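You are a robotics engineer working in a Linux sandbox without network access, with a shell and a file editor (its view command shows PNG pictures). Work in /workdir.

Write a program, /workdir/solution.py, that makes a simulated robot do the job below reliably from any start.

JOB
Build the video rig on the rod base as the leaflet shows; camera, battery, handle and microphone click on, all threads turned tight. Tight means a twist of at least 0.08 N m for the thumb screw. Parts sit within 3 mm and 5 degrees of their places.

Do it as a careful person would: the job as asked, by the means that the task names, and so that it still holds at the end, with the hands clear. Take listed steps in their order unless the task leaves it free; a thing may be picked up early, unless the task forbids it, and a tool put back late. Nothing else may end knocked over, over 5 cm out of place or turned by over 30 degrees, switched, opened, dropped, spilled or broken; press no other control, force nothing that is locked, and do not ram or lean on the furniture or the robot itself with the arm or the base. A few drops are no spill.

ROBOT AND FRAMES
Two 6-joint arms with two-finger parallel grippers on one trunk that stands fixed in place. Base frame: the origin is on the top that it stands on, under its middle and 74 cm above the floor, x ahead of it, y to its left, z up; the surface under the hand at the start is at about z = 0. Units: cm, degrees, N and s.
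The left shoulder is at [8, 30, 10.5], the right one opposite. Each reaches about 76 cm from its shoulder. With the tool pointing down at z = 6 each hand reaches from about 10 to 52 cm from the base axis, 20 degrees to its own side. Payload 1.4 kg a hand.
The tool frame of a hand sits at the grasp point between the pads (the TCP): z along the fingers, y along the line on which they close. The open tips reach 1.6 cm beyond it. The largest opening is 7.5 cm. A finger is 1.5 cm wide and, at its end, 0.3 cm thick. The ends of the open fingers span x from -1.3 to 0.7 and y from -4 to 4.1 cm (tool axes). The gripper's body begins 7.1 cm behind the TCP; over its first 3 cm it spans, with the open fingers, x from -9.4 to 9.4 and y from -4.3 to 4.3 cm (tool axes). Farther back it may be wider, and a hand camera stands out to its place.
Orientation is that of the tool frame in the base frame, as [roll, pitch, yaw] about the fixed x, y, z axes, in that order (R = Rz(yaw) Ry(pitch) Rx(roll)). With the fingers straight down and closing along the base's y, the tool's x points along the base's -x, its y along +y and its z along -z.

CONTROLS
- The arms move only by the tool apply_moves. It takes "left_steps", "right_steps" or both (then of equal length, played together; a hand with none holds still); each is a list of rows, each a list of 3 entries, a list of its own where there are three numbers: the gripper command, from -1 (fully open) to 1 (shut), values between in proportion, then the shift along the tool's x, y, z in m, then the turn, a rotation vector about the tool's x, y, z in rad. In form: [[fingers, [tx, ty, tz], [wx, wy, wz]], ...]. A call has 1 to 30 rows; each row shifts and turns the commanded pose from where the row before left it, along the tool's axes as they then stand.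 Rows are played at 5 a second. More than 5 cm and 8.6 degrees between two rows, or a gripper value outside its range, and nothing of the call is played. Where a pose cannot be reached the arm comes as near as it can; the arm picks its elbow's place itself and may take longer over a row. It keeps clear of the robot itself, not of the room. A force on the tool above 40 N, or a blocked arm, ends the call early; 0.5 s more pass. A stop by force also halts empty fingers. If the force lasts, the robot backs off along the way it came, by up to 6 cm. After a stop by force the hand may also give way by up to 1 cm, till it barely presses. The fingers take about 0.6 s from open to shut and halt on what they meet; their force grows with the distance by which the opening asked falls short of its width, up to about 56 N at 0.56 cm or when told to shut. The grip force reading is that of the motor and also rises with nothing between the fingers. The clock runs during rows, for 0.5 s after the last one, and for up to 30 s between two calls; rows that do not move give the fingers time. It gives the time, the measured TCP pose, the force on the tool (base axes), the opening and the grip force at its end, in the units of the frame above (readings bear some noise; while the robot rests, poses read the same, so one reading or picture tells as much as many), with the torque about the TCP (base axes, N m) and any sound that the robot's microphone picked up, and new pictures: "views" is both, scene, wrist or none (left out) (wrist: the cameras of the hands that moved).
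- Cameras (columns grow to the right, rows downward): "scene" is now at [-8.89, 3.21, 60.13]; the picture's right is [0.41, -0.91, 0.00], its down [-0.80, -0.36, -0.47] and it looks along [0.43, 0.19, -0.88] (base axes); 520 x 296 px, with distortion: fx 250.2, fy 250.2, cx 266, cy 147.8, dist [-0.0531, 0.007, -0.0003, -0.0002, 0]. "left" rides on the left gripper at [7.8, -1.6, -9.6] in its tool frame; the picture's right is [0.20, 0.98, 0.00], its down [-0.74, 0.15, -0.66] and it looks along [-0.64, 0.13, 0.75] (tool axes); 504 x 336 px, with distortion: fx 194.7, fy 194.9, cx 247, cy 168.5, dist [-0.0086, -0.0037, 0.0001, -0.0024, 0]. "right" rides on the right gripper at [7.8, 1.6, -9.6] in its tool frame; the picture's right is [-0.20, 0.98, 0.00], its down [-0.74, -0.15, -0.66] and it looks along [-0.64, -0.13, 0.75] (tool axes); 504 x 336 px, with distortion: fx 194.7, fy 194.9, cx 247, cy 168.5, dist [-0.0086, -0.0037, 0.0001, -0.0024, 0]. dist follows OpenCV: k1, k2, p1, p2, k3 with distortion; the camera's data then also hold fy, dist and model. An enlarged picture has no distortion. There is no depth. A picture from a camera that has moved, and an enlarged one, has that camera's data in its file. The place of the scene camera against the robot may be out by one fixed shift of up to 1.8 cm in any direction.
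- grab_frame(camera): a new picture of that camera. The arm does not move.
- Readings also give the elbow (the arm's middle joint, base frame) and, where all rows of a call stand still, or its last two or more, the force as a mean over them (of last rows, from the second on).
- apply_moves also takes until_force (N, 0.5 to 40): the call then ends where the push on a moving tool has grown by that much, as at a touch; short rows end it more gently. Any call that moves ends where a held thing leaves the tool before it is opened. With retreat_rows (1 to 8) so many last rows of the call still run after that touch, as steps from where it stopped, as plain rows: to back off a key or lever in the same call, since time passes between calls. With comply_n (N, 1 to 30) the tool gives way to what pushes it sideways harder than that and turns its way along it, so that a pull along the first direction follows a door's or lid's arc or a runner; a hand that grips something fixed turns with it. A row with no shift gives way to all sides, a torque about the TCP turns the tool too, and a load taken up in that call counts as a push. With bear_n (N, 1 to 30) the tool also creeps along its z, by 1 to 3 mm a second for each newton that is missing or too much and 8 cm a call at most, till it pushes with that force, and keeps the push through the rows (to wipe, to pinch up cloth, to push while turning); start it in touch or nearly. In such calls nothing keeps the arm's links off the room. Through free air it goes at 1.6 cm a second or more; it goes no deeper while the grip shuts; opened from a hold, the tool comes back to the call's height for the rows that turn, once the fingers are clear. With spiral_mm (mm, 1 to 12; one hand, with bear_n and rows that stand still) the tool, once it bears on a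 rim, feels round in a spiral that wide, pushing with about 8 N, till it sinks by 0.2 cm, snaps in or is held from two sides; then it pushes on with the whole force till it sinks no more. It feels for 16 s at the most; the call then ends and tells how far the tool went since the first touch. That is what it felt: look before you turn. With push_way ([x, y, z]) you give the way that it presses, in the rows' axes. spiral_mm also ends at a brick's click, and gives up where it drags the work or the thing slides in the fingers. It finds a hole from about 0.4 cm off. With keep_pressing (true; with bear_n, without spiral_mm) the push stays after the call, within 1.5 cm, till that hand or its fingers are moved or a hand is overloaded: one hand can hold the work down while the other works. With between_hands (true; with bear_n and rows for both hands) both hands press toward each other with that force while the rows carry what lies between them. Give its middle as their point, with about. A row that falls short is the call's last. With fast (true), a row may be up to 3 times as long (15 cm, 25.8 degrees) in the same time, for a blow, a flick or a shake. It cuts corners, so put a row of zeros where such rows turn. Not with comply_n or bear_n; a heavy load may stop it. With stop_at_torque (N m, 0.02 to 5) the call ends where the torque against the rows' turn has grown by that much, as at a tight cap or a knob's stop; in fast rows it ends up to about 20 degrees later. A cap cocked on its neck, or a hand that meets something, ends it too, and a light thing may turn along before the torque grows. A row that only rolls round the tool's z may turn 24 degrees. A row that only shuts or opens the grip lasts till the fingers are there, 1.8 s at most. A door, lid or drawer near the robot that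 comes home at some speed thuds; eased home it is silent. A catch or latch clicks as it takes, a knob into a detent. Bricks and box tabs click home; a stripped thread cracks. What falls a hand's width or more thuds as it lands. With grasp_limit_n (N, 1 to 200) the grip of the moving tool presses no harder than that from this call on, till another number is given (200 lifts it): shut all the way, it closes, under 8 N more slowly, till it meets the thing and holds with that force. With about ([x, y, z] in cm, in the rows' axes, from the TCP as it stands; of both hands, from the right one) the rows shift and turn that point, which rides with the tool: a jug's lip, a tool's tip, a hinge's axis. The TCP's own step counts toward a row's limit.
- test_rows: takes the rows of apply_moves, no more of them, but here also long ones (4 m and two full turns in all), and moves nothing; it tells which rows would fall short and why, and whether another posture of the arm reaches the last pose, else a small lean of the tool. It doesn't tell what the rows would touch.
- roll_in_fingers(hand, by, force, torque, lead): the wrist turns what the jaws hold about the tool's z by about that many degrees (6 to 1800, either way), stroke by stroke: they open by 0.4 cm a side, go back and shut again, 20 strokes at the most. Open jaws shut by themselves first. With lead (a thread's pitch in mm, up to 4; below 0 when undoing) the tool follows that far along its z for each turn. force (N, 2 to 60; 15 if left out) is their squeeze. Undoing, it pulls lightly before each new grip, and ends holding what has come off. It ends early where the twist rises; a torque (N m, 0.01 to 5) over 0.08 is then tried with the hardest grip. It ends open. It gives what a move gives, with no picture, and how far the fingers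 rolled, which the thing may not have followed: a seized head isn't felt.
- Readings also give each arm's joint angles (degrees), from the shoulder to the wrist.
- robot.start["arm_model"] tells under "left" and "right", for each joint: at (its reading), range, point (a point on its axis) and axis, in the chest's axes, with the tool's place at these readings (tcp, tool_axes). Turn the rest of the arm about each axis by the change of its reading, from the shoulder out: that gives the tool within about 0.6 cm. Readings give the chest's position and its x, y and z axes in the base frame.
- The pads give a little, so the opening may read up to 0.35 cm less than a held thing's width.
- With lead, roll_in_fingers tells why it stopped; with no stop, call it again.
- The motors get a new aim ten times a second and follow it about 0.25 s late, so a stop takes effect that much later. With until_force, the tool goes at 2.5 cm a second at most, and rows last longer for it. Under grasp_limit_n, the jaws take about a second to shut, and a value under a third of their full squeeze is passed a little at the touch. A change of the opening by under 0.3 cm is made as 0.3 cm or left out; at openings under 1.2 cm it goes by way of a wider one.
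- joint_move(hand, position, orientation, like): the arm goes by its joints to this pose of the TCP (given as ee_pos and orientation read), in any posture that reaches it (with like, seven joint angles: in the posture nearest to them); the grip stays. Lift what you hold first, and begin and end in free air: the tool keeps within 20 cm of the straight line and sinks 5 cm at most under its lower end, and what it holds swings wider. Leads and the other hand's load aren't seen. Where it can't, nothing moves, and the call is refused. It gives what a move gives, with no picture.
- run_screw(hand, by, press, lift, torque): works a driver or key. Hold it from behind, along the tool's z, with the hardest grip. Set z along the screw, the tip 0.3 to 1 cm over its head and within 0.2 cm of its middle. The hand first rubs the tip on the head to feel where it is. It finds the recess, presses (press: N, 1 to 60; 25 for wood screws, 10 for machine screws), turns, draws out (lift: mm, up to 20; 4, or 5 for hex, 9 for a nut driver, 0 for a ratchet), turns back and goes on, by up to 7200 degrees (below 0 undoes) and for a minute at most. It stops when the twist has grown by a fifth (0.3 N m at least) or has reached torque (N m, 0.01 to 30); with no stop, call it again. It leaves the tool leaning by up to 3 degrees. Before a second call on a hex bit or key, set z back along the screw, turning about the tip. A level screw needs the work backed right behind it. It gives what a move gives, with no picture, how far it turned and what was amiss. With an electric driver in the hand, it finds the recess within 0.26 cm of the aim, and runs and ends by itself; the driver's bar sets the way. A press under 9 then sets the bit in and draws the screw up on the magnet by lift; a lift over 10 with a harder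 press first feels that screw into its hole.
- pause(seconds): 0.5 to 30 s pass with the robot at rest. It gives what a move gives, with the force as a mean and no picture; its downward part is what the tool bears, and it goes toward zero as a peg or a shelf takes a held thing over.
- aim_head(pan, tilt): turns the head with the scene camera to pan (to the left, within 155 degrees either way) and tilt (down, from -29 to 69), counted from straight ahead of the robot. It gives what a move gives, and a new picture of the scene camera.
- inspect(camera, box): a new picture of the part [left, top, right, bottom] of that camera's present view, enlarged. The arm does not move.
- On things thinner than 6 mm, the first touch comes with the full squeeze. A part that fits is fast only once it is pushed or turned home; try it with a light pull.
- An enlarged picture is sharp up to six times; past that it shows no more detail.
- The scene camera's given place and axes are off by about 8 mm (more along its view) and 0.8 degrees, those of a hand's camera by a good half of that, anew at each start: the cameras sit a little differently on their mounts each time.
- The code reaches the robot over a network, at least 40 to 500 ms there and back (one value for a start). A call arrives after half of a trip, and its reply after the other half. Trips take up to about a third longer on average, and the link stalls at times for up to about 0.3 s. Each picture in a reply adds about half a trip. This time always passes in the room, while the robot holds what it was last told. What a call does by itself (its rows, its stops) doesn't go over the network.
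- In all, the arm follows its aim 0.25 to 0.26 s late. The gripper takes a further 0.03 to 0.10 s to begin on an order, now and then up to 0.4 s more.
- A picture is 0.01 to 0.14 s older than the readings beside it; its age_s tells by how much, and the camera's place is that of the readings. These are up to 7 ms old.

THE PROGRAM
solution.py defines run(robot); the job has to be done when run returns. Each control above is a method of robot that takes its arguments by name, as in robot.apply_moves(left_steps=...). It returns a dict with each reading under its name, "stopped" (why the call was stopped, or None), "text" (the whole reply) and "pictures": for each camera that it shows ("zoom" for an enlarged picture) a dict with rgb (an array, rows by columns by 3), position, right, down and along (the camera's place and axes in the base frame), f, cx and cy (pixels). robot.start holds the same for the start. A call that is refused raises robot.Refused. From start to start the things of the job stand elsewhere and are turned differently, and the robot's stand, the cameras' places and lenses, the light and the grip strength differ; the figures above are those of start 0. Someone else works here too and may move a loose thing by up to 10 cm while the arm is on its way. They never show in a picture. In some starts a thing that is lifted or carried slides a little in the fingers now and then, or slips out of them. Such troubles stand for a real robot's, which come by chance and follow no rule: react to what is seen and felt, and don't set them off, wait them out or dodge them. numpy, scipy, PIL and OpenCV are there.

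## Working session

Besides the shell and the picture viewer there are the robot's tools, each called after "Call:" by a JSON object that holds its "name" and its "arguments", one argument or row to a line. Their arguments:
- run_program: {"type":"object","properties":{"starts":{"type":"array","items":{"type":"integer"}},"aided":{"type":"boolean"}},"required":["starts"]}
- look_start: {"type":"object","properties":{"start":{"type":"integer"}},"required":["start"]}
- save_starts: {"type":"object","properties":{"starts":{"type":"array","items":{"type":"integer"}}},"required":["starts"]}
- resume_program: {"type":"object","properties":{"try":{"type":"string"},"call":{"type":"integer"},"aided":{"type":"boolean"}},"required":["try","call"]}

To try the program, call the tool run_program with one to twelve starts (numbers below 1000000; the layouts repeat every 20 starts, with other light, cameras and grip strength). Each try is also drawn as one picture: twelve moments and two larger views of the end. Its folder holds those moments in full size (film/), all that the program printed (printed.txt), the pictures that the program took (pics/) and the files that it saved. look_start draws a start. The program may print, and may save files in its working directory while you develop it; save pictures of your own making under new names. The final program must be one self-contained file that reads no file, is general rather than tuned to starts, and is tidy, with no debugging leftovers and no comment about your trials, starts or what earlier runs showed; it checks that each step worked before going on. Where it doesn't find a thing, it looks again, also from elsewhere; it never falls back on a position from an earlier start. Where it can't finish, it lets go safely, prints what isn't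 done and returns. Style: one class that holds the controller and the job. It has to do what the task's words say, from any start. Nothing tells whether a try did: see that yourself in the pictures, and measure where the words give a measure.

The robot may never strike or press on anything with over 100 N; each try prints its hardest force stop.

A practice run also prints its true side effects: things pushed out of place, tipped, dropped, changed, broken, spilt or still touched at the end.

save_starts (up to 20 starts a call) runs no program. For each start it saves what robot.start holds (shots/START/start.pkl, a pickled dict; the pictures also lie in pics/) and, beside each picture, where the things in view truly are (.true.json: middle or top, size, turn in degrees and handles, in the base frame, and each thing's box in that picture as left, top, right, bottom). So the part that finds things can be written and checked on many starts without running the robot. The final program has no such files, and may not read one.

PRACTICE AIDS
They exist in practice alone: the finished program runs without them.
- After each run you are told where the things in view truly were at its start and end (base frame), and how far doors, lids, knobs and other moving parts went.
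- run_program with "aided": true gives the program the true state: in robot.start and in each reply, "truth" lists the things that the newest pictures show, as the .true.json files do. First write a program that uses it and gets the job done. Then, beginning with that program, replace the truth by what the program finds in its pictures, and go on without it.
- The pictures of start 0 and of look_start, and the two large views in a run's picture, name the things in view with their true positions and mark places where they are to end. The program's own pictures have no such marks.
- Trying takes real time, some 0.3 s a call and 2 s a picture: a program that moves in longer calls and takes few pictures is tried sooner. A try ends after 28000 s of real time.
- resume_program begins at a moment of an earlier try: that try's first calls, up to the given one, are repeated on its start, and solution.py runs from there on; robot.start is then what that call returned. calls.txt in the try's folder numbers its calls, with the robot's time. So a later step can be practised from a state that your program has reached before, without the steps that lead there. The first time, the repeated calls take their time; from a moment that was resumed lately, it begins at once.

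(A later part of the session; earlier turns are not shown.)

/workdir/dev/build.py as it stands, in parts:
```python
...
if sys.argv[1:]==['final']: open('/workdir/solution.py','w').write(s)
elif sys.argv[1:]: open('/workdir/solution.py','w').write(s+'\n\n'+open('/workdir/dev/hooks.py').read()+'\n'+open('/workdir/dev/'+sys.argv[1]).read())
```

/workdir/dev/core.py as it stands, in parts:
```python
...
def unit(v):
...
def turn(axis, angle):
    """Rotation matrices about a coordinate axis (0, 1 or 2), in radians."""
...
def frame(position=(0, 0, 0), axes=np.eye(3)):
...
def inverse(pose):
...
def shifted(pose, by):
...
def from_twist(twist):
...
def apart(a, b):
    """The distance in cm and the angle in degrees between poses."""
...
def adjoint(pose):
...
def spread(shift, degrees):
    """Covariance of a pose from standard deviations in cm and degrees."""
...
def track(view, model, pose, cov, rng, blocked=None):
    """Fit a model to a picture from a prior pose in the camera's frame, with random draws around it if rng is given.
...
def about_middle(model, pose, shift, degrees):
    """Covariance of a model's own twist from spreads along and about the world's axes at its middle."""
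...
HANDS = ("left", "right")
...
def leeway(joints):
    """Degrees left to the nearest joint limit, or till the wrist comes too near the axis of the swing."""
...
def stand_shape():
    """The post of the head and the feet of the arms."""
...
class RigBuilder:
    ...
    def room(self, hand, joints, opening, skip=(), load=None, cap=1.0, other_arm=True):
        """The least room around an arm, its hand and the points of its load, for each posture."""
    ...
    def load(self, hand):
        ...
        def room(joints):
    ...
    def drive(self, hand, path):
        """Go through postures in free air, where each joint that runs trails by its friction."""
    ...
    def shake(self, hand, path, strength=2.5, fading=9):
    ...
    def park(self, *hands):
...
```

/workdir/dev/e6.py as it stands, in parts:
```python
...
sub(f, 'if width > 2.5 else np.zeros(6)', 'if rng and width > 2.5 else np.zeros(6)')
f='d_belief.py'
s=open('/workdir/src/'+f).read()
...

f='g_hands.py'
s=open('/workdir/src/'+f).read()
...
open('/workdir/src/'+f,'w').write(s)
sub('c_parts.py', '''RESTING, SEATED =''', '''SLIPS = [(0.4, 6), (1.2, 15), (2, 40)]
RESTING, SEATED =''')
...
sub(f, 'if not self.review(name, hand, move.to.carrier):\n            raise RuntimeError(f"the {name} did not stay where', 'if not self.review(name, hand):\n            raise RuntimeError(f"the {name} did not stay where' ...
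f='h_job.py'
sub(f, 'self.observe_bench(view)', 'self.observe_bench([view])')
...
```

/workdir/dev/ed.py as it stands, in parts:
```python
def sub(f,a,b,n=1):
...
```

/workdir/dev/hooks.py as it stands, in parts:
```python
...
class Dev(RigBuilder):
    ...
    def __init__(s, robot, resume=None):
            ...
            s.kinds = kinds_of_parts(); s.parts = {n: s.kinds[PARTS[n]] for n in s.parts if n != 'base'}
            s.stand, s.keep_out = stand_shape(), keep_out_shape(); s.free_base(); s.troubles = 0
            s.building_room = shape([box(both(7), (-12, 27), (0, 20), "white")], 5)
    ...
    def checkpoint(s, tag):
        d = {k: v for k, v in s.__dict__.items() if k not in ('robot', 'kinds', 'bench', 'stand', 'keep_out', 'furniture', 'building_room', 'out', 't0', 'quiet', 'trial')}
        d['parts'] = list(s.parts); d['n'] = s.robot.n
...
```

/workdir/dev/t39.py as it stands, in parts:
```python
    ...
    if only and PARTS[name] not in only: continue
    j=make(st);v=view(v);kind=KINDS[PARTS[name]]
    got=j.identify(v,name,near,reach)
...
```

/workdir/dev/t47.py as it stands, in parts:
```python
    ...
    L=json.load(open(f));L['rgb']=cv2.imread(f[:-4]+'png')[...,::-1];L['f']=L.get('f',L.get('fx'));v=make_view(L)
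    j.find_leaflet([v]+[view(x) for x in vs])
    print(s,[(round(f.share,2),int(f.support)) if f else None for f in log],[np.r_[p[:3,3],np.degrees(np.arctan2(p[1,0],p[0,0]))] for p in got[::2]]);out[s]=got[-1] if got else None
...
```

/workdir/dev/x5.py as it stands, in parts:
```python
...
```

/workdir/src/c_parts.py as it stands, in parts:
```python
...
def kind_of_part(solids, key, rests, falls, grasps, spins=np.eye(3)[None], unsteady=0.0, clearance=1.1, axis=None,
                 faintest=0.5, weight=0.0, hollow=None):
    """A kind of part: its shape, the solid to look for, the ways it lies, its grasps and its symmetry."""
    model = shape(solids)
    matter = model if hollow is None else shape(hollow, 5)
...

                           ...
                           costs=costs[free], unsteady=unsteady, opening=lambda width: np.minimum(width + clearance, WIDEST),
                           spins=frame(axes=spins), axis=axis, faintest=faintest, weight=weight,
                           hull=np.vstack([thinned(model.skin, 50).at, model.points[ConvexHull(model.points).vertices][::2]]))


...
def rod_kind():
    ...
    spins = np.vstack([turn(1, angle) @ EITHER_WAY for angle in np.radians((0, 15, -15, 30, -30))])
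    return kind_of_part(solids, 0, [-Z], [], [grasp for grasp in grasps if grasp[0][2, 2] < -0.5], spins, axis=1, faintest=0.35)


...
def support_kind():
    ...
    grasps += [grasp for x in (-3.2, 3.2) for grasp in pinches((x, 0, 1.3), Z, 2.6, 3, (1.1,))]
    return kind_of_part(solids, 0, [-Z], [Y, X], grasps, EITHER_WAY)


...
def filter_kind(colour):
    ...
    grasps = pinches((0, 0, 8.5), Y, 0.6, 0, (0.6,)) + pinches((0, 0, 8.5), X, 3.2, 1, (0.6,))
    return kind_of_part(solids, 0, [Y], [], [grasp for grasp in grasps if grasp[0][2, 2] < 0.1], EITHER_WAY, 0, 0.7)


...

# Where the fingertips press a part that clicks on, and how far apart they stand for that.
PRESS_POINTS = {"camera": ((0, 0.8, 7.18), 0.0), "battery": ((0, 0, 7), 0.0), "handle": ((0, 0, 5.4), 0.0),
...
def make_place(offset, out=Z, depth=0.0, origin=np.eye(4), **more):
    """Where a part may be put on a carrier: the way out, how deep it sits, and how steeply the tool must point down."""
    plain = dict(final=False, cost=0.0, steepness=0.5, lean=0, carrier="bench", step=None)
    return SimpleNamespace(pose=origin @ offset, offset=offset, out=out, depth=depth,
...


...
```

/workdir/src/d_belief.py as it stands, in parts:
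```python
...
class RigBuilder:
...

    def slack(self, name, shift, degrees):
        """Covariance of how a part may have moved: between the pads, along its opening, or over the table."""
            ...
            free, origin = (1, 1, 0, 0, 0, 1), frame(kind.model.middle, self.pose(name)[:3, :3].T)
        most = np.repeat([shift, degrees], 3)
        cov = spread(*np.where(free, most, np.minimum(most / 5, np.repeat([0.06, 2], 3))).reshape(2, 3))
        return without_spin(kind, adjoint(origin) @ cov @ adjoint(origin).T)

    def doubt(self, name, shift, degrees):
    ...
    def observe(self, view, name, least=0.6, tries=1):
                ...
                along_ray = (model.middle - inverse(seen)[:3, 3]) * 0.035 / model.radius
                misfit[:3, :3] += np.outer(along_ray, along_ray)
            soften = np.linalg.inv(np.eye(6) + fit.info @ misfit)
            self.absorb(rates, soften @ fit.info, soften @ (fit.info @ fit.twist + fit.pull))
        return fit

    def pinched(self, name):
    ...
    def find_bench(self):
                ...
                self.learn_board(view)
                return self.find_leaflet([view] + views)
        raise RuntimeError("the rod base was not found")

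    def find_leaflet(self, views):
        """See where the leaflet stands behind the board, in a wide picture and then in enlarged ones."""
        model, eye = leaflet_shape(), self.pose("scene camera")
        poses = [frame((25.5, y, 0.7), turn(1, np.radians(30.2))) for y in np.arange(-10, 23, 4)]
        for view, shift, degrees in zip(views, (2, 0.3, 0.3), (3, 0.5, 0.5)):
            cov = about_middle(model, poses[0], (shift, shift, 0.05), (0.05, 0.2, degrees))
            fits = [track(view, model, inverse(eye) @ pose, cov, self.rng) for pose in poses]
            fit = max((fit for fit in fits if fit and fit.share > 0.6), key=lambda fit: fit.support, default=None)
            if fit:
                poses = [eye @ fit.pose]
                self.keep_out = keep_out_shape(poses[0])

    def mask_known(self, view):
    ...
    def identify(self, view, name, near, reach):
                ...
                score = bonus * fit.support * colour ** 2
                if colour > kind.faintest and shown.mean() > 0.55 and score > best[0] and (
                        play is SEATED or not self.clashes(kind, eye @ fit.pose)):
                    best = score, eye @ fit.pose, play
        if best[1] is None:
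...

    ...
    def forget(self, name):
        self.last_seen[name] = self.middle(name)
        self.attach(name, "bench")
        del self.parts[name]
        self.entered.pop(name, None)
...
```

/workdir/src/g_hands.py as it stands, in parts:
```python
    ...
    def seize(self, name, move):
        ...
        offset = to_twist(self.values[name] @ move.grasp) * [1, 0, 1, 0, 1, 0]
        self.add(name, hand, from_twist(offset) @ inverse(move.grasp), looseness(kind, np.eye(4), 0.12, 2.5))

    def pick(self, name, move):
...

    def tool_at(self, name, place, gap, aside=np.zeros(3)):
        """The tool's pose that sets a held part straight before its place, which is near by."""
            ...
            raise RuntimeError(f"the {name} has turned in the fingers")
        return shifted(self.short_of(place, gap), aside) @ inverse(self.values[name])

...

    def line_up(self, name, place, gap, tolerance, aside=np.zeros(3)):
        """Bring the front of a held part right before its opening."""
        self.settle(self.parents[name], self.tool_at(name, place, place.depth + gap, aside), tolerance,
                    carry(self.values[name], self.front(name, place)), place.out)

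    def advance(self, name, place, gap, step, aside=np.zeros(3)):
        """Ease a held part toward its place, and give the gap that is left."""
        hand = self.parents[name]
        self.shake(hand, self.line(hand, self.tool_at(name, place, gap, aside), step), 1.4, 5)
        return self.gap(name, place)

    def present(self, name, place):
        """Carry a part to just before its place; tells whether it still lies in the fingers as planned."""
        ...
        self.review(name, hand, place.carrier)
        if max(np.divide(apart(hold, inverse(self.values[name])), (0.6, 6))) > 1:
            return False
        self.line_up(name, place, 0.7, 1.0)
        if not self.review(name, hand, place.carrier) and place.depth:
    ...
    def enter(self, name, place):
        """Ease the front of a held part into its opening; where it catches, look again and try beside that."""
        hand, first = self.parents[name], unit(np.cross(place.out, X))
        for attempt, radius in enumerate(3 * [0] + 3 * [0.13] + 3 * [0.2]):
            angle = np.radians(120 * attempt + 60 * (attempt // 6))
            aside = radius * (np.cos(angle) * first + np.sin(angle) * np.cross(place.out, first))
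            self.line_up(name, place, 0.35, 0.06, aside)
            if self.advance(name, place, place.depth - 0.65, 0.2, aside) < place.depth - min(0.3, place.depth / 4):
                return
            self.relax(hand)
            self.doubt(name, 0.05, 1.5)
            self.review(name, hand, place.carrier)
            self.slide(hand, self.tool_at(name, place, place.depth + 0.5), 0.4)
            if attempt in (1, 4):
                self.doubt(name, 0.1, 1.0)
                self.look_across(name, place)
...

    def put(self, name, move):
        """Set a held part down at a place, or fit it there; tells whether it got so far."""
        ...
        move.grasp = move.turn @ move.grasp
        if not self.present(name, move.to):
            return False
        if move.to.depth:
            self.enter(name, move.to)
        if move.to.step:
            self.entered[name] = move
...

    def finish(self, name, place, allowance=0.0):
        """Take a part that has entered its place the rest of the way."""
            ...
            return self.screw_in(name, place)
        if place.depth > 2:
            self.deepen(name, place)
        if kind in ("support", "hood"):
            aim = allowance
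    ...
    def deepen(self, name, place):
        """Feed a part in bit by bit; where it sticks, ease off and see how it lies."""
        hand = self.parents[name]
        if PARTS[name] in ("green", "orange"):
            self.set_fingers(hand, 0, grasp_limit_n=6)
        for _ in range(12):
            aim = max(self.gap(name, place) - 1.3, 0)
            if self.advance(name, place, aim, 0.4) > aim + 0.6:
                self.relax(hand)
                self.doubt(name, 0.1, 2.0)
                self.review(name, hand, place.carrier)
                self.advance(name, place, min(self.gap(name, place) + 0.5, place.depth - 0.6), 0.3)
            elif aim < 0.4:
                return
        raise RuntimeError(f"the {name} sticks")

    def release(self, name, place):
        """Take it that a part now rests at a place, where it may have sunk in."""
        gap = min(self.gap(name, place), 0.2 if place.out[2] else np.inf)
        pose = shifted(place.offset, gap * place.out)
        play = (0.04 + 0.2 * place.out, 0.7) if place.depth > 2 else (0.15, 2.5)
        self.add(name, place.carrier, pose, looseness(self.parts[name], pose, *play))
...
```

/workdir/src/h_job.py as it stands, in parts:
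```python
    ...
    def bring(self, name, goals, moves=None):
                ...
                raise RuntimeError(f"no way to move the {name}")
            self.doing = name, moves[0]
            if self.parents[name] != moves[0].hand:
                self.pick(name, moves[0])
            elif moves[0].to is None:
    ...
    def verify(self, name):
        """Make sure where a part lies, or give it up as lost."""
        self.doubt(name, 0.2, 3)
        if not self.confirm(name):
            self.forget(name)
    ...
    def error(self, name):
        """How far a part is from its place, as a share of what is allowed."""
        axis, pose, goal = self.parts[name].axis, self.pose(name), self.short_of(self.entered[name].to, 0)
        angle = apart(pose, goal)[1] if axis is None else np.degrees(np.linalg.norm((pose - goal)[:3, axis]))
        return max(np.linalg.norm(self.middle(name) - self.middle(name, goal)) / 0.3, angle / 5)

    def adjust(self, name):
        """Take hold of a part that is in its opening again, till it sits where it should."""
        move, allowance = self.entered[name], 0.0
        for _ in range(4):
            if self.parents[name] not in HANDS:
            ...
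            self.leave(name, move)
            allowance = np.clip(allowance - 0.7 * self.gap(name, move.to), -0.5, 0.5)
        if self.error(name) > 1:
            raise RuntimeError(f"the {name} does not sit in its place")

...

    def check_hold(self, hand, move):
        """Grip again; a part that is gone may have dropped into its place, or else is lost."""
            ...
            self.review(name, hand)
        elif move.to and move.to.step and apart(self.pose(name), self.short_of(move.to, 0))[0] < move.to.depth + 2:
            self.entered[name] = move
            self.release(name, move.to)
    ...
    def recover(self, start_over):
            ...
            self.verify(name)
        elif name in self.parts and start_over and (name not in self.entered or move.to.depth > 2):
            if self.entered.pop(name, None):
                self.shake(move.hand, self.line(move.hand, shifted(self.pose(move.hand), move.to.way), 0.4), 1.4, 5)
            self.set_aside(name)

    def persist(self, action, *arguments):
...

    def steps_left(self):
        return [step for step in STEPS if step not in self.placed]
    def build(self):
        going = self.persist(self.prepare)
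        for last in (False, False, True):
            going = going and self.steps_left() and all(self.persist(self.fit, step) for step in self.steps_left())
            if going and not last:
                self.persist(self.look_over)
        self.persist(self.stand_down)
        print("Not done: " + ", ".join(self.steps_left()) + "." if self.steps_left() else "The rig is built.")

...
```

```bash
cd /workdir/dev; python3 - <<'EOF'
from ed import sub
sub('d_belief.py','''                return self.find_leaflet([view] + views)''','''                return self.find_leaflet(view)''')
sub('d_belief.py','''    def find_leaflet(self, views):
        """See where the leaflet stands behind the board, in a wide picture and then in enlarged ones."""
        model, eye = leaflet_shape(), self.pose("scene camera")
        poses = [frame((25.5, y, 0.7), turn(1, np.radians(30.2))) for y in np.arange(-10, 23, 4)]
        for view, shift, degrees in zip(views, (2, 0.3, 0.3), (3, 0.5, 0.5)):
            cov = about_middle(model, poses[0], (shift, shift, 0.05), (0.05, 0.2, degrees))
            fits = [track(view, model, inverse(eye) @ pose, cov, self.rng) for pose in poses]
            fit = max((fit for fit in fits if fit and fit.share > 0.6), key=lambda fit: fit.support, default=None)
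            if fit:
                poses = [eye @ fit.pose]
                self.keep_out = keep_out_shape(poses[0])
''','''    def find_leaflet(self, view):
        """See where the leaflet leans behind the board."""
        model, eye = leaflet_shape(), self.pose("scene camera")
        poses = [frame((25.5, y, 0.7), turn(1, np.radians(30.2))) for y in np.arange(-10, 23, 4)]
        cov = about_middle(model, poses[0], (2, 2, 0.05), (0.05, 0.2, 3))
        fits = [fit for pose in poses if (fit := track(view, model, inverse(eye) @ pose, cov, self.rng)) and fit.share > 0.6]
        if fits:
            self.keep_out = keep_out_shape(eye @ max(fits, key=lambda fit: fit.support).pose)
''')
s=open('t47.py').read().replace("j.find_leaflet([v]+[view(x) for x in vs])","j.find_leaflet(v)");open('t47.py','w').write(s)
s=open('t39.py').read().replace("j=make(st);v=view(v)","j=make(st);j.keep_out=keep_out_shape(LEAF[s]);v=view(v)").replace("log=[]","LEAF=pickle.load(open('leaf.pkl','rb'))");open('t39.py','w').write(s)
s=open('hooks.py').read()
s=s.replace("s.stand, s.keep_out = stand_shape(), keep_out_shape(); s.free_base()","s.stand = stand_shape(); s.keep_out = d.get('keep_out') or keep_out_shape(pickle.load(open('/workdir/dev/leaf.pkl', 'rb'))[int(resume.split('start')[1].split('/')[0]) % 20]); s.free_base()").replace("'bench', 'stand', 'keep_out', 'furniture'","'bench', 'stand', 'furniture'")
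open('hooks.py','w').write(s)
EOF
python3 build.py x5.py; python3 t47.py >/dev/null; time python3 t39.py rod screw microphone battery 2>&1 | cut -c1-100
```

```text
OK  0 14 battery scene d 0.01 share 0.88 vis 1.00 colour 0.92
OK  0 17 microphone scene d 0.00 share 0.94 vis 1.00 colour 0.79
OK  0 18 rod 1 scene d 0.19 share 0.95 vis 1.00 colour 0.65
OK  0 19 rod 2 scene d 0.09 share 0.94 vis 1.00 colour 0.62
OK  0 20 thumb screw 1 scene d 0.01 share 0.95 vis 0.99 colour 0.84
OK  0 21 thumb screw 2 scene d 0.02 share 0.93 vis 0.82 colour 0.77
OK  1 14 battery scene d 0.00 share 0.90 vis 1.00 colour 0.88
OK  1 17 microphone scene d 0.00 share 0.92 vis 0.97 colour 0.83
OK  1 18 rod 1 scene d 0.16 share 0.96 vis 1.00 colour 0.57
OK  1 21 thumb screw 1 scene d 0.06 share 0.93 vis 1.00 colour 0.83
OK  1 22 thumb screw 2 scene d 0.01 share 0.87 vis 0.90 colour 0.79
OK  1 60 rod 2 left d 0.22 share 0.91 vis 1.00 colour 0.70
FP! 1 117 rod 2 left d 69.27 share 0.80 vis 0.74 colour 0.48
OK  2 14 battery scene d 0.00 share 0.94 vis 1.00 colour 0.94
OK  2 17 microphone scene d 0.00 share 0.93 vis 1.00 colour 0.91
OK  2 18 rod 1 scene d 0.10 share 0.99 vis 1.00 colour 0.63
OK  2 20 rod 2 scene d 0.36 share 0.98 vis 1.00 colour 0.53
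OK  2 21 thumb screw 1 scene d 0.03 share 0.93 vis 1.01 colour 0.84
OK  2 22 thumb screw 2 scene d 0.00 share 0.96 vis 1.00 colour 0.83
OK  4 14 battery scene d 0.00 share 0.93 vis 1.00 colour 0.83
OK  4 17 microphone scene d 0.01 share 0.95 vis 1.00 colour 0.83
OK  4 18 rod 1 scene d 0.18 share 1.00 vis 0.94 colour 0.62
OK  4 20 rod 2 scene d 0.10 share 0.95 vis 1.00 colour 0.56
OK  4 21 thumb screw 1 scene d 0.00 share 1.00 vis 1.00 colour 0.79
OK  4 22 thumb screw 2 scene d 0.03 share 0.98 vis 1.00 colour 0.82
OK  5 14 battery scene d 0.00 share 0.92 vis 1.00 colour 0.90
OK  5 17 microphone scene d 0.10 share 0.95 vis 0.99 colour 0.73
OK  5 18 rod 1 scene d 0.03 share 0.98 vis 1.00 colour 0.72
OK  5 19 rod 2 scene d 0.07 share 0.91 vis 1.00 colour 0.68
OK  5 20 thumb screw 1 scene d 0.01 share 0.99 vis 1.00 colour 0.80
OK  5 21 thumb screw 2 scene d 0.01 share 0.95 vis 1.00 colour 0.82
OK  6 14 battery scene d 0.01 share 0.93 vis 1.00 colour 0.83
OK  6 17 microphone scene d 0.00 share 0.94 vis 1.00 colour 0.79
OK  6 18 rod 1 scene d 0.07 share 0.98 vis 1.00 colour 0.60
OK  6 19 rod 2 scene d 0.11 share 0.97 vis 1.00 colour 0.56
OK  6 20 thumb screw 1 scene d 0.04 share 0.95 vis 1.00 colour 0.77
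OK  6 21 thumb screw 2 scene d 0.00 share 0.95 vis 1.00 colour 0.78
OK  7 14 battery scene d 0.01 share 1.01 vis 1.00 colour 0.90
OK  7 17 microphone scene d 0.00 share 0.90 vis 1.00 colour 0.86
OK  7 18 rod 1 scene d 0.24 share 0.87 vis 1.00 colour 0.71
OK  7 19 rod 2 scene d 0.15 share 0.98 vis 1.00 colour 0.54
OK  7 20 thumb screw 1 scene d 0.68 share 0.87 vis 0.91 colour 0.81
OK  7 21 thumb screw 2 scene d 0.02 share 0.99 vis 0.97 colour 0.73
OK  8 14 battery scene d 0.01 share 0.96 vis 1.00 colour 0.89
OK  8 17 microphone scene d 0.08 share 0.95 vis 0.97 colour 0.86
OK  8 18 rod 1 scene d 0.04 share 0.97 vis 1.00 colour 0.70
OK  8 20 rod 2 scene d 0.09 share 0.97 vis 1.00 colour 0.60
OK  8 21 thumb screw 1 scene d 0.02 share 0.95 vis 0.99 colour 0.83
OK  8 22 thumb screw 2 scene d 0.01 share 0.97 vis 1.00 colour 0.80
OK  9 14 battery scene d 0.74 share 0.91 vis 1.00 colour 0.93
OK  9 17 microphone scene d 0.00 share 0.96 vis 0.95 colour 0.75
OK  9 18 rod 1 scene d 0.17 share 0.93 vis 1.00 colour 0.76
OK  9 20 rod 2 scene d 0.07 share 0.93 vis 1.00 colour 0.58
OK  9 21 thumb screw 1 scene d 0.03 share 0.99 vis 1.00 colour 0.85
OK  9 22 thumb screw 2 scene d 0.01 share 0.91 vis 1.00 colour 0.78
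OK  10 14 battery scene d 0.00 share 1.00 vis 1.00 colour 0.88
OK  10 17 microphone scene d 0.21 share 0.92 vis 0.99 colour 0.87
OK  10 18 rod 1 scene d 0.17 share 0.95 vis 1.00 colour 0.66
OK  10 22 thumb screw 1 scene d 0.04 share 0.95 vis 1.00 colour 0.85
OK  10 23 thumb screw 2 scene d 0.02 share 0.90 vis 0.93 colour 0.80
OK  10 160 battery scene d 0.00 share 0.98 vis 1.00 colour 0.87
OK  11 14 battery scene d 0.05 share 1.01 vis 1.00 colour 0.92
OK  11 17 microphone scene d 0.00 share 0.90 vis 1.00 colour 0.81
OK  11 18 rod 1 scene d 0.27 share 0.90 vis 1.00 colour 0.62
OK  11 19 rod 2 scene d 0.05 share 0.92 vis 1.00 colour 0.61
OK  11 20 thumb screw 1 scene d 0.01 share 0.95 vis 1.00 colour 0.82
OK  11 21 thumb screw 2 scene d 0.00 share 0.92 vis 1.00 colour 0.81
OK  12 14 battery scene d 0.00 share 1.03 vis 1.00 colour 0.92
OK  12 17 microphone scene d 0.02 share 0.98 vis 1.00 colour 0.80
OK  12 18 rod 1 scene d 0.07 share 0.97 vis 1.00 colour 0.72
OK  12 19 rod 2 scene d 0.14 share 0.97 vis 0.97 colour 0.60
OK  12 20 thumb screw 1 scene d 0.02 share 0.93 vis 1.00 colour 0.81
OK  12 21 thumb screw 2 scene d 0.02 share 0.92 vis 1.00 colour 0.87
real	1m28.096s
user	1m25.832s
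sys	0m3.171s
```

```bash
cd /workdir/dev; python3 - <<'EOF'
from ed import sub
sub('d_belief.py','''                if colour > kind.faintest and shown.mean() > 0.55 and score > best[0] and (
                        play is SEATED or not self.clashes(kind, eye @ fit.pose)):
''','''                clear = colour > max(kind.faintest, 0.43 / fit.share) and shown.mean() > 0.55
                if clear and score > best[0] and (play is SEATED or not self.clashes(kind, eye @ fit.pose)):
''')
sub('d_belief.py','''        self.last_seen[name] = self.middle(name)
''','''        self.last_seen[name] = self.middle(name)
        self.false_leads.append((name, self.middle(name)))
''')
# firm pinch
sub('c_parts.py','''                 faintest=0.5, weight=0.0, hollow=None):
    """A kind of part: its shape, the solid to look for, the ways it lies, its grasps and its symmetry."""
''','''                 faintest=0.5, weight=0.0, hollow=None, firm=False):
    """A kind of part: its shape, the solid to look for, the ways it lies, its grasps and its symmetry.

    A firm part is one that the pads always square up between them.
    """
''')
sub('c_parts.py','''faintest=faintest, weight=weight,
''','''faintest=faintest, weight=weight, firm=firm,
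''')
sub('c_parts.py','''    return kind_of_part(solids, 0, [-Z], [], [grasp for grasp in grasps if grasp[0][2, 2] < -0.5], spins, axis=1, faintest=0.35)
''','''    grasps = [grasp for grasp in grasps if grasp[0][2, 2] < -0.5]
    return kind_of_part(solids, 0, [-Z], [], grasps, spins, axis=1, faintest=0.35, firm=True)
''')
sub('c_parts.py','''[Y, X], grasps, EITHER_WAY)''','''[Y, X], grasps, EITHER_WAY, firm=True)''')
sub('c_parts.py','''    return kind_of_part(solids, 0, [Y], [], [grasp for grasp in grasps if grasp[0][2, 2] < 0.1], EITHER_WAY, 0, 0.7)
''','''    grasps = [grasp for grasp in grasps if grasp[0][2, 2] < 0.1]
    return kind_of_part(solids, 0, [Y], [], grasps, EITHER_WAY, clearance=0.7, firm=True)
''')
sub('d_belief.py','''        most = np.repeat([shift, degrees], 3)
        cov = spread(*np.where(free, most, np.minimum(most / 5, np.repeat([0.06, 2], 3))).reshape(2, 3))
''','''        most = np.repeat([shift, degrees], 3)
        least = 0 if self.squared(name) else np.minimum(most / 5, np.repeat([0.06, 2], 3))
        cov = spread(*np.where(free, most, least).reshape(2, 3))
''')
sub('d_belief.py','''    def slack(self, name, shift, degrees):''','''    def squared(self, name):
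        return self.parents[name] in HANDS and name in PARTS and self.parts[name].firm

    def slack(self, name, shift, degrees):''')
sub('d_belief.py','''                misfit[:3, :3] += np.outer(along_ray, along_ray)
''','''                misfit[:3, :3] += np.outer(along_ray, along_ray)
            if self.squared(name):
                hold = adjoint(inverse(self.values[name]))
                misfit += hold @ spread((0, 0.05, 0), (0.6, 0, 0.6)) @ hold.T
''')
sub('g_hands.py','''        self.add(name, hand, from_twist(offset) @ inverse(move.grasp), looseness(kind, np.eye(4), 0.12, 2.5))
''','''        play = (0.02, 0.15) if kind.firm else (0.1, 2)
        self.add(name, hand, from_twist(offset) @ inverse(move.grasp), looseness(kind, np.eye(4), *play))
        self.doubt(name, 0.1, 2)
''')
# entering
sub('c_parts.py','''carrier="bench", step=None)''','''carrier="bench", step=None, aside=np.zeros(3))''')
sub('g_hands.py','''    def tool_at(self, name, place, gap, aside=np.zeros(3)):''','''    def tool_at(self, name, place, gap):''')
sub('g_hands.py','''shifted(self.short_of(place, gap), aside) @''','''shifted(self.short_of(place, gap), place.aside) @''')
sub('g_hands.py','''    def line_up(self, name, place, gap, tolerance, aside=np.zeros(3)):''','''    def line_up(self, name, place, gap, tolerance):''')
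sub('g_hands.py','''place.depth + gap, aside), tolerance''','''place.depth + gap), tolerance''')
sub('g_hands.py','''    def advance(self, name, place, gap, step, aside=np.zeros(3)):''','''    def advance(self, name, place, gap, step):''')
sub('g_hands.py','''self.tool_at(name, place, gap, aside), step)''','''self.tool_at(name, place, gap), step)''')
sub('g_hands.py','''        if max(np.divide(apart(hold, inverse(self.values[name])), (0.6, 6))) > 1:
            return False
''','''        if self.has_slid(name, hold):
            return False
''')
sub('g_hands.py','''    def present(self, name, place):''','''    def has_slid(self, name, hold):
        return max(np.divide(apart(hold, inverse(self.values[name])), (0.6, 6))) > 1

    def present(self, name, place):''')
sub('g_hands.py','''        """Ease the front of a held part into its opening; where it catches, look again and try beside that."""
        hand, first = self.parents[name], unit(np.cross(place.out, X))
''','''        """Ease the front of a held part into its opening; where it catches, look again and try beside that.

        Tells whether it is in, or else has to be taken anew.
        """
        hand, hold, first = self.parents[name], inverse(self.values[name]), unit(np.cross(place.out, X))
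        stages = [(0.65, min(0.3, place.depth / 4))] + [(1.3, 0.75)] * int(place.depth > 2)
''')
sub('g_hands.py','''            aside = radius * (np.cos(angle) * first + np.sin(angle) * np.cross(place.out, first))
            self.line_up(name, place, 0.35, 0.06, aside)
            if self.advance(name, place, place.depth - 0.65, 0.2, aside) < place.depth - min(0.3, place.depth / 4):
                return
''','''            place.aside = radius * (np.cos(angle) * first + np.sin(angle) * np.cross(place.out, first))
            self.line_up(name, place, 0.35, 0.06)
            if all(self.advance(name, place, place.depth - push, 0.2) < place.depth - need for push, need in stages):
                return True
''')
sub('g_hands.py','''            self.slide(hand, self.tool_at(name, place, place.depth + 0.5), 0.4)
            if attempt in (1, 4):
''','''            self.retreat(name, place)
            if self.has_slid(name, hold):
                return False
            if attempt in (1, 4):
''')
sub('g_hands.py','''    def put(self, name, move):''','''    def retreat(self, name, place):
        """Draw a held part straight out of its opening."""
        hand, left = self.parents[name], place.depth + 0.6 - self.gap(name, place)
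        if left > 0:
            self.shake(hand, self.line(hand, shifted(self.pose(hand), left * unit(place.way)), 0.4), 1.4, 5)
        self.entered.pop(name, None)

    def put(self, name, move):''')
sub('g_hands.py','''        if not self.present(name, move.to):
            return False
        if move.to.depth:
            self.enter(name, move.to)
''','''        move.to.aside = np.zeros(3)
        if not self.present(name, move.to) or move.to.depth and not self.enter(name, move.to):
            return False
''')
sub('g_hands.py','''    def finish(self, name, place, allowance=0.0):''','''    def finish(self, name, place, allowance=-0.04):''')
sub('g_hands.py','''        if place.depth > 2:
            self.deepen(name, place)
''','''        if place.depth > 2 and not self.deepen(name, place):
            return
''')
sub('g_hands.py','''        """Feed a part in bit by bit; where it sticks, ease off and see how it lies."""
        hand = self.parents[name]
        if PARTS[name] in ("green", "orange"):
            self.set_fingers(hand, 0, grasp_limit_n=6)
        for _ in range(12):
            aim = max(self.gap(name, place) - 1.3, 0)
            if self.advance(name, place, aim, 0.4) > aim + 0.6:
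                self.relax(hand)
                self.doubt(name, 0.1, 2.0)
                self.review(name, hand, place.carrier)
                self.advance(name, place, min(self.gap(name, place) + 0.5, place.depth - 0.6), 0.3)
            elif aim < 0.4:
                return
''','''        """Feed a part in bit by bit; where it sticks, ease off and see how it lies.

        Tells whether it is all but home, or else had better be let go and taken again.
        """
        hand, stalls = self.parents[name], 0
        if PARTS[name] in ("rod", "green", "orange"):
            self.set_fingers(hand, 0, grasp_limit_n=6)
        for _ in range(12):
            aim = max(self.gap(name, place) - 1.3, 0)
            stalls = stalls + 1 if self.advance(name, place, aim, 0.4) > aim + 0.6 else 0
            if stalls:
                self.relax(hand)
                self.doubt(name, 0.1, 2.0)
                self.review(name, hand, place.carrier)
                if stalls > 1 and PARTS[name] == "rod" and self.gap(name, place) < place.depth - 1.2:
                    return False
                self.advance(name, place, min(self.gap(name, place) + 0.5, place.depth - 0.6), 0.3)
            elif aim < 0.4:
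                return True
''')
# judging
sub('h_job.py','''        """How far a part is from its place, as a share of what is allowed."""
        axis, pose, goal = self.parts[name].axis, self.pose(name), self.short_of(self.entered[name].to, 0)
        angle = apart(pose, goal)[1] if axis is None else np.degrees(np.linalg.norm((pose - goal)[:3, axis]))
        return max(np.linalg.norm(self.middle(name) - self.middle(name, goal)) / 0.3, angle / 5)
''','''        """How far a part is from its place, as a share of what is allowed; a long guide sees to the sides."""
        place = self.entered[name].to
        axis, pose, goal = self.parts[name].axis, self.pose(name), self.short_of(place, 0)
        angle = apart(pose, goal)[1] if axis is None else np.degrees(np.linalg.norm((pose - goal)[:3, axis]))
        distance = np.linalg.norm(self.middle(name) - self.middle(name, goal))
        return max(distance / (0.6 if place.depth > 2 else 0.3), angle / 5,
                   abs(self.gap(name, place)) / WIDEST_GAPS.get(PARTS[name], 0.3))
''')
sub('c_parts.py','''# Where the fingertips press''','''# The hood must sit closer than the rest, as its play on the rods adds to the filters' error.
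WIDEST_GAPS = {"hood": 0.19, "green": 0.4, "orange": 0.4}

# Where the fingertips press''')
sub('h_job.py','''        move, allowance = self.entered[name], 0.0
''','''        move, allowance = self.entered[name], -0.04
''')
sub('h_job.py','''                self.doing = name, move
                self.seize(name, move)
''','''                self.doing, move.to.aside = (name, move), np.zeros(3)
                self.seize(name, move)
''')
sub('h_job.py','''            allowance = np.clip(allowance - 0.7 * self.gap(name, move.to), -0.5, 0.5)
        if self.error(name) > 1:
''','''            allowance = np.clip(allowance - 0.5 * self.gap(name, move.to), -0.4, 0.4)
        if self.error(name) > 1.3:
''')
sub('h_job.py','''        elif name in self.parts and start_over and (name not in self.entered or move.to.depth > 2):
            if self.entered.pop(name, None):
                self.shake(move.hand, self.line(move.hand, shifted(self.pose(move.hand), move.to.way), 0.4), 1.4, 5)
            self.set_aside(name)
''','''        elif name in self.parts and (name not in self.entered or start_over and move.to.depth > 2):
            if self.close_to(name, move.to):
                self.retreat(name, move.to)
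            if start_over:
                self.set_aside(name)
''')
sub('h_job.py','''        elif move.to and move.to.step and apart(self.pose(name), self.short_of(move.to, 0))[0] < move.to.depth + 2:
''','''        elif self.close_to(name, move.to) and move.to.step:
''')
sub('h_job.py','''    def check_hold(self, hand, move):''','''    def close_to(self, name, place):
        return place is not None and apart(self.pose(name), self.short_of(place, 0))[0] < place.depth + 2

    def check_hold(self, hand, move):''')
sub('h_job.py','''    def steps_left(self):''','''    def let_go(self):
        """As a last resort, lower what is still held as far as there is room, and open the fingers."""
        for hand in filter(self.held, HANDS):
            name = self.held(hand)
            joints = self.joints_for(hand, shifted(self.pose(hand), -np.outer(np.arange(0.4, 40, 0.4), Z)))
            free = (leeway(joints) > 0) & (self.room(hand, joints, self.opening(hand), (), self.load(hand)) > 0.05)
            if free[0]:
                self.drive(hand, joints[np.cumsum(~free) == 0])
            self.set_fingers(hand, self.parts[name].opening(self.opening(hand)))
            self.attach(name, "bench")
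            self.withdraw(hand)
        self.park(*HANDS)

    def steps_left(self):''')
sub('h_job.py','''        going = self.persist(self.prepare)
        for last in (False, False, True):
            going = going and self.steps_left() and all(self.persist(self.fit, step) for step in self.steps_left())
            if going and not last:
                self.persist(self.look_over)
        self.persist(self.stand_down)
''','''        going, looks_left = self.persist(self.prepare), {"battery": 2, None: 3}
        while going and self.steps_left():
            going = self.persist(self.fit, self.steps_left()[0])
            coming = next(iter(self.steps_left()), None)
            if going and looks_left.get(coming):
                looks_left[coming] -= 1
                self.persist(self.look_over)
        if not self.persist(self.stand_down):
            with contextlib.suppress(RuntimeError, self.robot.Refused):
                self.let_go()
''')
sub('h_job.py','''        self.doubt(name, 0.2, 3)
        if not self.confirm(name):''','''        self.doubt(name, 0.4, 4)
        if not self.confirm(name):''')
EOF
python3 build.py x5.py; cat sm.sh dt.sh; for a in "8 1570 1615" "9 815 835"; do set -- $a; echo == $1; ./dt.sh 047_start$1 $2 $3 190; done
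```

```text
#!/bin/bash
# usage: sm.sh RUN_startS [from] [to] : short story of a run
awk -v n=${2:-0} -v m=${3:-99999} '{split($1,a,"[");if(a[2]+0>=n&&a[2]+0<=m)print}' /workdir/runs/$1/log.txt | grep -E "TROUBLE|FORGET|DONE|PICK|PUT|identify.*True" | sed -E "s/ +/ /g; s/ [0-9]+s [0-9]+r\]/]/; s/'(fit|wrapped|fetch|bring)', //g; s/ grasp \[.*//; s/(PUT.*) \[.*/\1/; s/thumb screw/scr/g; s/(identify [a-z 12]+) \[.*True/\1/; s/the commanded pose is now the measured one//" | cut -c1-150
#!/bin/bash
# usage: dt.sh RUN_startS from to [width]: details
awk -v n=$2 -v m=$3 '{split($1,a,"[");if(a[2]+0>=n&&a[2]+0<=m)print}' /workdir/runs/$1/log.txt | grep -v -E "see [a-z]+:(bench|base) (share|FAILED)|route |CHECKPOINT" | sed -E 's/ +/ /g; s/ [0-9]+s [0-9]+r\]/]/; s/surprise/sur/; s/ off [0-9.]+px//; s/thumb screw/scr/g; s/\[ /[/g; s/ \]/]/g' | cut -c1-${4:-170}
== 8
[1573] see left:battery share 1.00 n 111 sur 1.5 moved 0.05cm 0.3deg colour 0.87
[1573] see right:battery share 0.99 n 213 sur 0.1 moved 0.04cm 0.2deg colour 0.92
[1576] see left:battery share 0.97 n 110 sur 0.3 moved 0.02cm 0.0deg colour 0.86
[1576] see right:battery share 0.99 n 213 sur 0.1 moved 0.01cm 0.0deg colour 0.92
[1580] settle in 3 [-0.02 -0.01 0.09] 0.10
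[1581] play left 1 {'grasp_limit_n': 200} lag [0.1 0.02 0.05 -0.26 -0.06 -0.1] F [1.3, -0.4, -1.2] w 5.71 []
[1582] play left 1 {} lag [0.09 0.01 0.08 -0.39 0.1 0.01] F [0.9, -0.5, 0.1] w 6.33 []
[1582] TROUBLE the fingers did not close on the battery ['fit', 'fit', 'fetch', 'bring', 'hand_over', 'pick', 'pick', 'seize']
[1582] RECOVER False
[1583] play right 1 {'grasp_limit_n': 200} lag [0.21 -0.22 0.07 -0.04 -0.16 -0.06] F [0.9, 0.1, -1.9] w 5.18 []
[1586] see right:battery share 0.99 n 213 sur 0.0 moved 0.04cm 0.2deg colour 0.92
[1586] see scene:battery share 1.01 n 70 sur 1.2 moved 0.05cm 0.2deg colour 0.93
[1588] play left 1 {} lag [-0.07 0.07 0.01 -0.25 0.05 0.01] F [1.1, -1.3, -0.5] w 7.31 []
[1590] resync left None [-0.02 0.58 -1.07 0.29 0.13 0.28]
[1591] resync left None [0.02 -0.88 1.7 -0.74 -0.11 0.07]
[1593] PLAN battery 0.8s 76>rH l29:5.4
[1596] see right:battery share 0.99 n 213 sur 0.1 moved 0.01cm 0.1deg colour 0.92
[1596] see scene:battery share 0.98 n 69 sur 0.6 moved 0.03cm 0.1deg colour 0.93
[1596] PICK battery left w 5.2 grasp [0. 0.45 6.08] [-0. -0.5 -0.87]
[1597] play left 1 {} lag [0.36 -0.01 0.28 -0.15 0.09 -0.04] F [-0.1, -0.7, -0.1] w 6.33 []
[1601] see left:battery share 0.99 n 111 sur 2.0 moved 0.05cm 0.3deg colour 0.85
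[1601] see right:battery share 0.99 n 213 sur 0.3 moved 0.03cm 0.2deg colour 0.92
[1604] see left:battery share 0.96 n 109 sur 0.6 moved 0.05cm 0.1deg colour 0.86
[1604] see right:battery share 0.99 n 213 sur 0.2 moved 0.04cm 0.0deg colour 0.92
[1609] settle in 4 [-0.01 -0.06 -0.09] 0.11
[1610] play left 1 {'grasp_limit_n': 200} lag [0.1 0.01 -0.03 0.28 0.1 0.25] F [0.4, -0.2, -0.8] w 5.71 []
[1611] play left 1 {} lag [0. 0.01 0.01 0.07 0.04 0.19] F [0.5, 0.1, -0.2] w 6.33 []
[1611] TROUBLE the fingers did not close on the battery ['fit', 'fit', 'fetch', 'bring', 'hand_over', 'pick', 'pick', 'seize']
[1611] RECOVER True
[1612] play right 1 {'grasp_limit_n': 200} lag [-0.21 0.13 -0. -0.4 -0.03 0.17] F [-0.4, -0.6, -2.7] w 5.18 []
[1615] see right:battery share 0.99 n 213 sur 0.0 moved 0.03cm 0.2deg colour 0.92
[1615] see scene:battery share 0.97 n 70 sur 2.0 moved 0.04cm 0.2deg colour 0.93
== 9
[815] play left 1 {} lag [0.2 0.15 -0.05 -0.23 0.21 0.16] F [0.3, 1.0, -0.3] w 6.28 ['hardest press of base, trunk or arm so far: 33 N']
[816] play left 30 {} lag [-0.19 -0.37 0.93 -0.98 0.26 0.16] F [-0.2, -1.3, -0.2] w 6.28 ['hardest press of base, trunk or arm so far: 33 N']
[817] play left 30 {} lag [-0.4 -0.61 0.08 -0.29 0.08 -0.55] F [-1.7, 1.8, -0.8] w 6.28 ['hardest press of base, trunk or arm so far: 33 N']
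[819] see left:battery share 1.04 n 112 sur 2.1 moved 0.16cm 0.1deg colour 0.64
[819] see right:battery share 0.94 n 199 sur 1.0 moved 0.05cm 0.1deg colour 0.89
[820] play left 7 {} lag [-0.29 0.41 -0.19 -0.34 -0.34 -0.21] F [-0.4, 1.2, -0.7] w 6.28 ['hardest press of base, trunk or arm so far: 33 N']
[822] see left:battery share 1.04 n 112 sur 0.3 moved 0.03cm 0.0deg colour 0.61
[822] see right:battery share 0.95 n 200 sur 0.6 moved 0.00cm 0.0deg colour 0.89
[823] play left 7 {} lag [-0.27 0.31 -0.19 -0.44 -0.07 -0.24] F [1.6, -1.3, 0.5] w 6.28 ['hardest press of base, trunk or arm so far: 33 N']
[824] play left 10 {} lag [-0.17 0.01 -0.33 0.36 -0.1 0.28] F [-0.3, 0.0, -0.7] w 6.28 ['hardest press of base, trunk or arm so far: 33 N']
[825] play left 10 {} lag [-0.09 -0.06 -0.12 0.39 0.01 0.32] F [-1.4, 0.5, -0.4] w 6.28 ['hardest press of base, trunk or arm so far: 33 N']
[826] play left 10 {} lag [-0.06 0. -0.03 0.35 -0.12 0.27] F [0.7, -0.1, 0.5] w 6.28 ['hardest press of base, trunk or arm so far: 33 N']
[826] settle in 3 [0.04 0.02 0.08] 0.10
[827] play left 1 {'grasp_limit_n': 200} lag [-0.02 -0.01 -0. 0.09 -0.04 0.06] F [-0.9, -0.1, 1.3] w 5.68 ['hardest press of base, trunk or arm so far: 33 N']
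[828] play left 1 {} lag [-0.02 -0.01 -0. 0.09 -0.04 0.06] F [0.6, -0.1, 0.2] w 6.28 ['hardest press of base, trunk or arm so far: 33 N']
[828] TROUBLE the fingers did not close on the battery ['fit', 'fit', 'fetch', 'bring', 'hand_over', 'pick', 'pick', 'seize']
[828] RECOVER False
[829] play right 1 {'grasp_limit_n': 200} lag [-0.11 -0.03 0.21 -0.5 0.07 0.63] F [-0.9, 0.5, -3.6] w 5.17 ['hardest press of base, trunk or arm so far: 33 N']
[832] see right:battery share 0.94 n 200 sur 0.0 moved 0.05cm 0.1deg colour 0.90
[832] see scene:battery share 1.04 n 41 sur 0.6 moved 0.05cm 0.1deg colour 0.94
[833] play left 2 {} lag [0.02 -0. 0. 0. 0.01 0.] F [-0.5, -0.9, -0.5] w 6.28 ['hardest press of base, trunk or arm so far: 33 N']
[833] play right 2 {} lag [-0.09 0.04 -0.03 0.13 -0.04 -0.15] F [0.7, 0.0, -2.8] w 5.17 ['hardest press of base, trunk or arm so far: 33 N']
[834] play left 1 {} lag [0.02 -0. 0. 0. 0.01 0.] F [0.7, 0.1, -0.8] w 7.29 ['hardest press of base, trunk or arm so far: 33 N']
[835] play left 9 {} lag [0.23 -0.49 0.56 -0.39 0.16 -0.35] F [0.7, -0.7, 0.5] w 7.29 ['hardest press of base, trunk or arm so far: 33 N']
```

```bash
cd /workdir/dev; python3 ov.py 047_start8 1572-1576 1585-1586; ./dt.sh 047_start8 1545 1572 150 | grep -E "PICK|PLAN|play.*grasp"; ./dt.sh 047_start8 1615 1760 150 | grep -E "PICK|PLAN|PUT|play.*200";  grep -h "grasp_limit_n': 200" ../runs/047_start*/log.txt | grep -oE " w [3-5]\.[0-9]+" | sort | uniq -c | tr '\n' ' '
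```

```text
6 pictures
[1551] PLAN battery 1.0s 28>rH l22:3.6
[1551] PICK battery right w 5.2 grasp [0. -0.71 2.95] [0. 0.79 0.61]
[1561] play right 1 {'grasp_limit_n': 200} lag [0.08 -0.1 0.11 -0.09 -0.03 -0.07] F [-1.7, -0.6, 0.5] w 5.18 []
[1565] PLAN battery 0.6s 27>rH l29:2.4
[1568] PICK battery left w 5.2 grasp [0. 0.45 6.08] [-0. -0.5 -0.87]
[1618] PLAN battery 4.4s 76>r36:0.2
[1618] PUT battery right None [13.4 -30. 2.8 -1.41 0.82 -0.82]
[1641] PLAN battery 6.5s 7>rT7 r59:1.1
[1641] PICK battery right w 5.2 grasp [-0. -0.1 3.49] [0. 0.99 0.13]
[1651] play right 1 {'grasp_limit_n': 200} lag [0.01 -0.02 0.09 -0.07 -0.06 -0.06] F [-0.5, -0.1, -0.6] w 5.18 []
[1655] PLAN battery 6.1s 6>rT7 r59:0.8
[1655] PUT battery right None [-2. -16.5 2.8 -0. -2.22 2.22]
[1672] PLAN battery 0.7s 30>r59:0.6
[1672] PICK battery right w 5.2 grasp [0. -0.09 3.55] [0. 0.87 -0.5]
[1681] play right 1 {'grasp_limit_n': 200} lag [0.07 -0.03 0.04 -0.04 0.01 0.07] F [1.3, 0.1, 0.0] w 5.18 []
[1685] PLAN battery 0.4s 30>r60:0.4
[1685] PUT battery right battery [0.01 -6.26 4.74 -0. -0. -0.02]
[1710] play right 1 {'grasp_limit_n': 200} lag [0.16 0.27 -0.2 0.21 -0.12 -0.07] F [0.1, 0.7, 0.1] w 0.0 []
[1729] PLAN handle 0.7s 29>r30:0.6
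[1729] PICK handle right w 2.38 grasp [0. 0.05 3.89] [0. -0.5 -0.87]
[1739] play right 1 {'grasp_limit_n': 200} lag [0.01 -0.04 0.08 -0.05 -0. -0.03] F [-1.0, 0.5, 1.0] w 2.34 []
[1743] PLAN handle 0.4s 29>r30:0.3
[1743] PUT handle right handle [0.12 0.66 12.02 0.01 0. -0.01]
      1  w 3.0       1  w 3.01       2  w 3.04       1  w 3.05       1  w 3.11       1  w 3.97       1  w 3.98       4  w 4.78       2  w 4.79       1  w 4.8       2  w 4.82       2  w 4.83       1  w 5.16       7  w 5.17       6  w 5.18       1  w 5.19       1  w 5.24       6  w 5.58       6  w 5.59       1  w 5.6       1  w 5.68       2  w 5.71 
```

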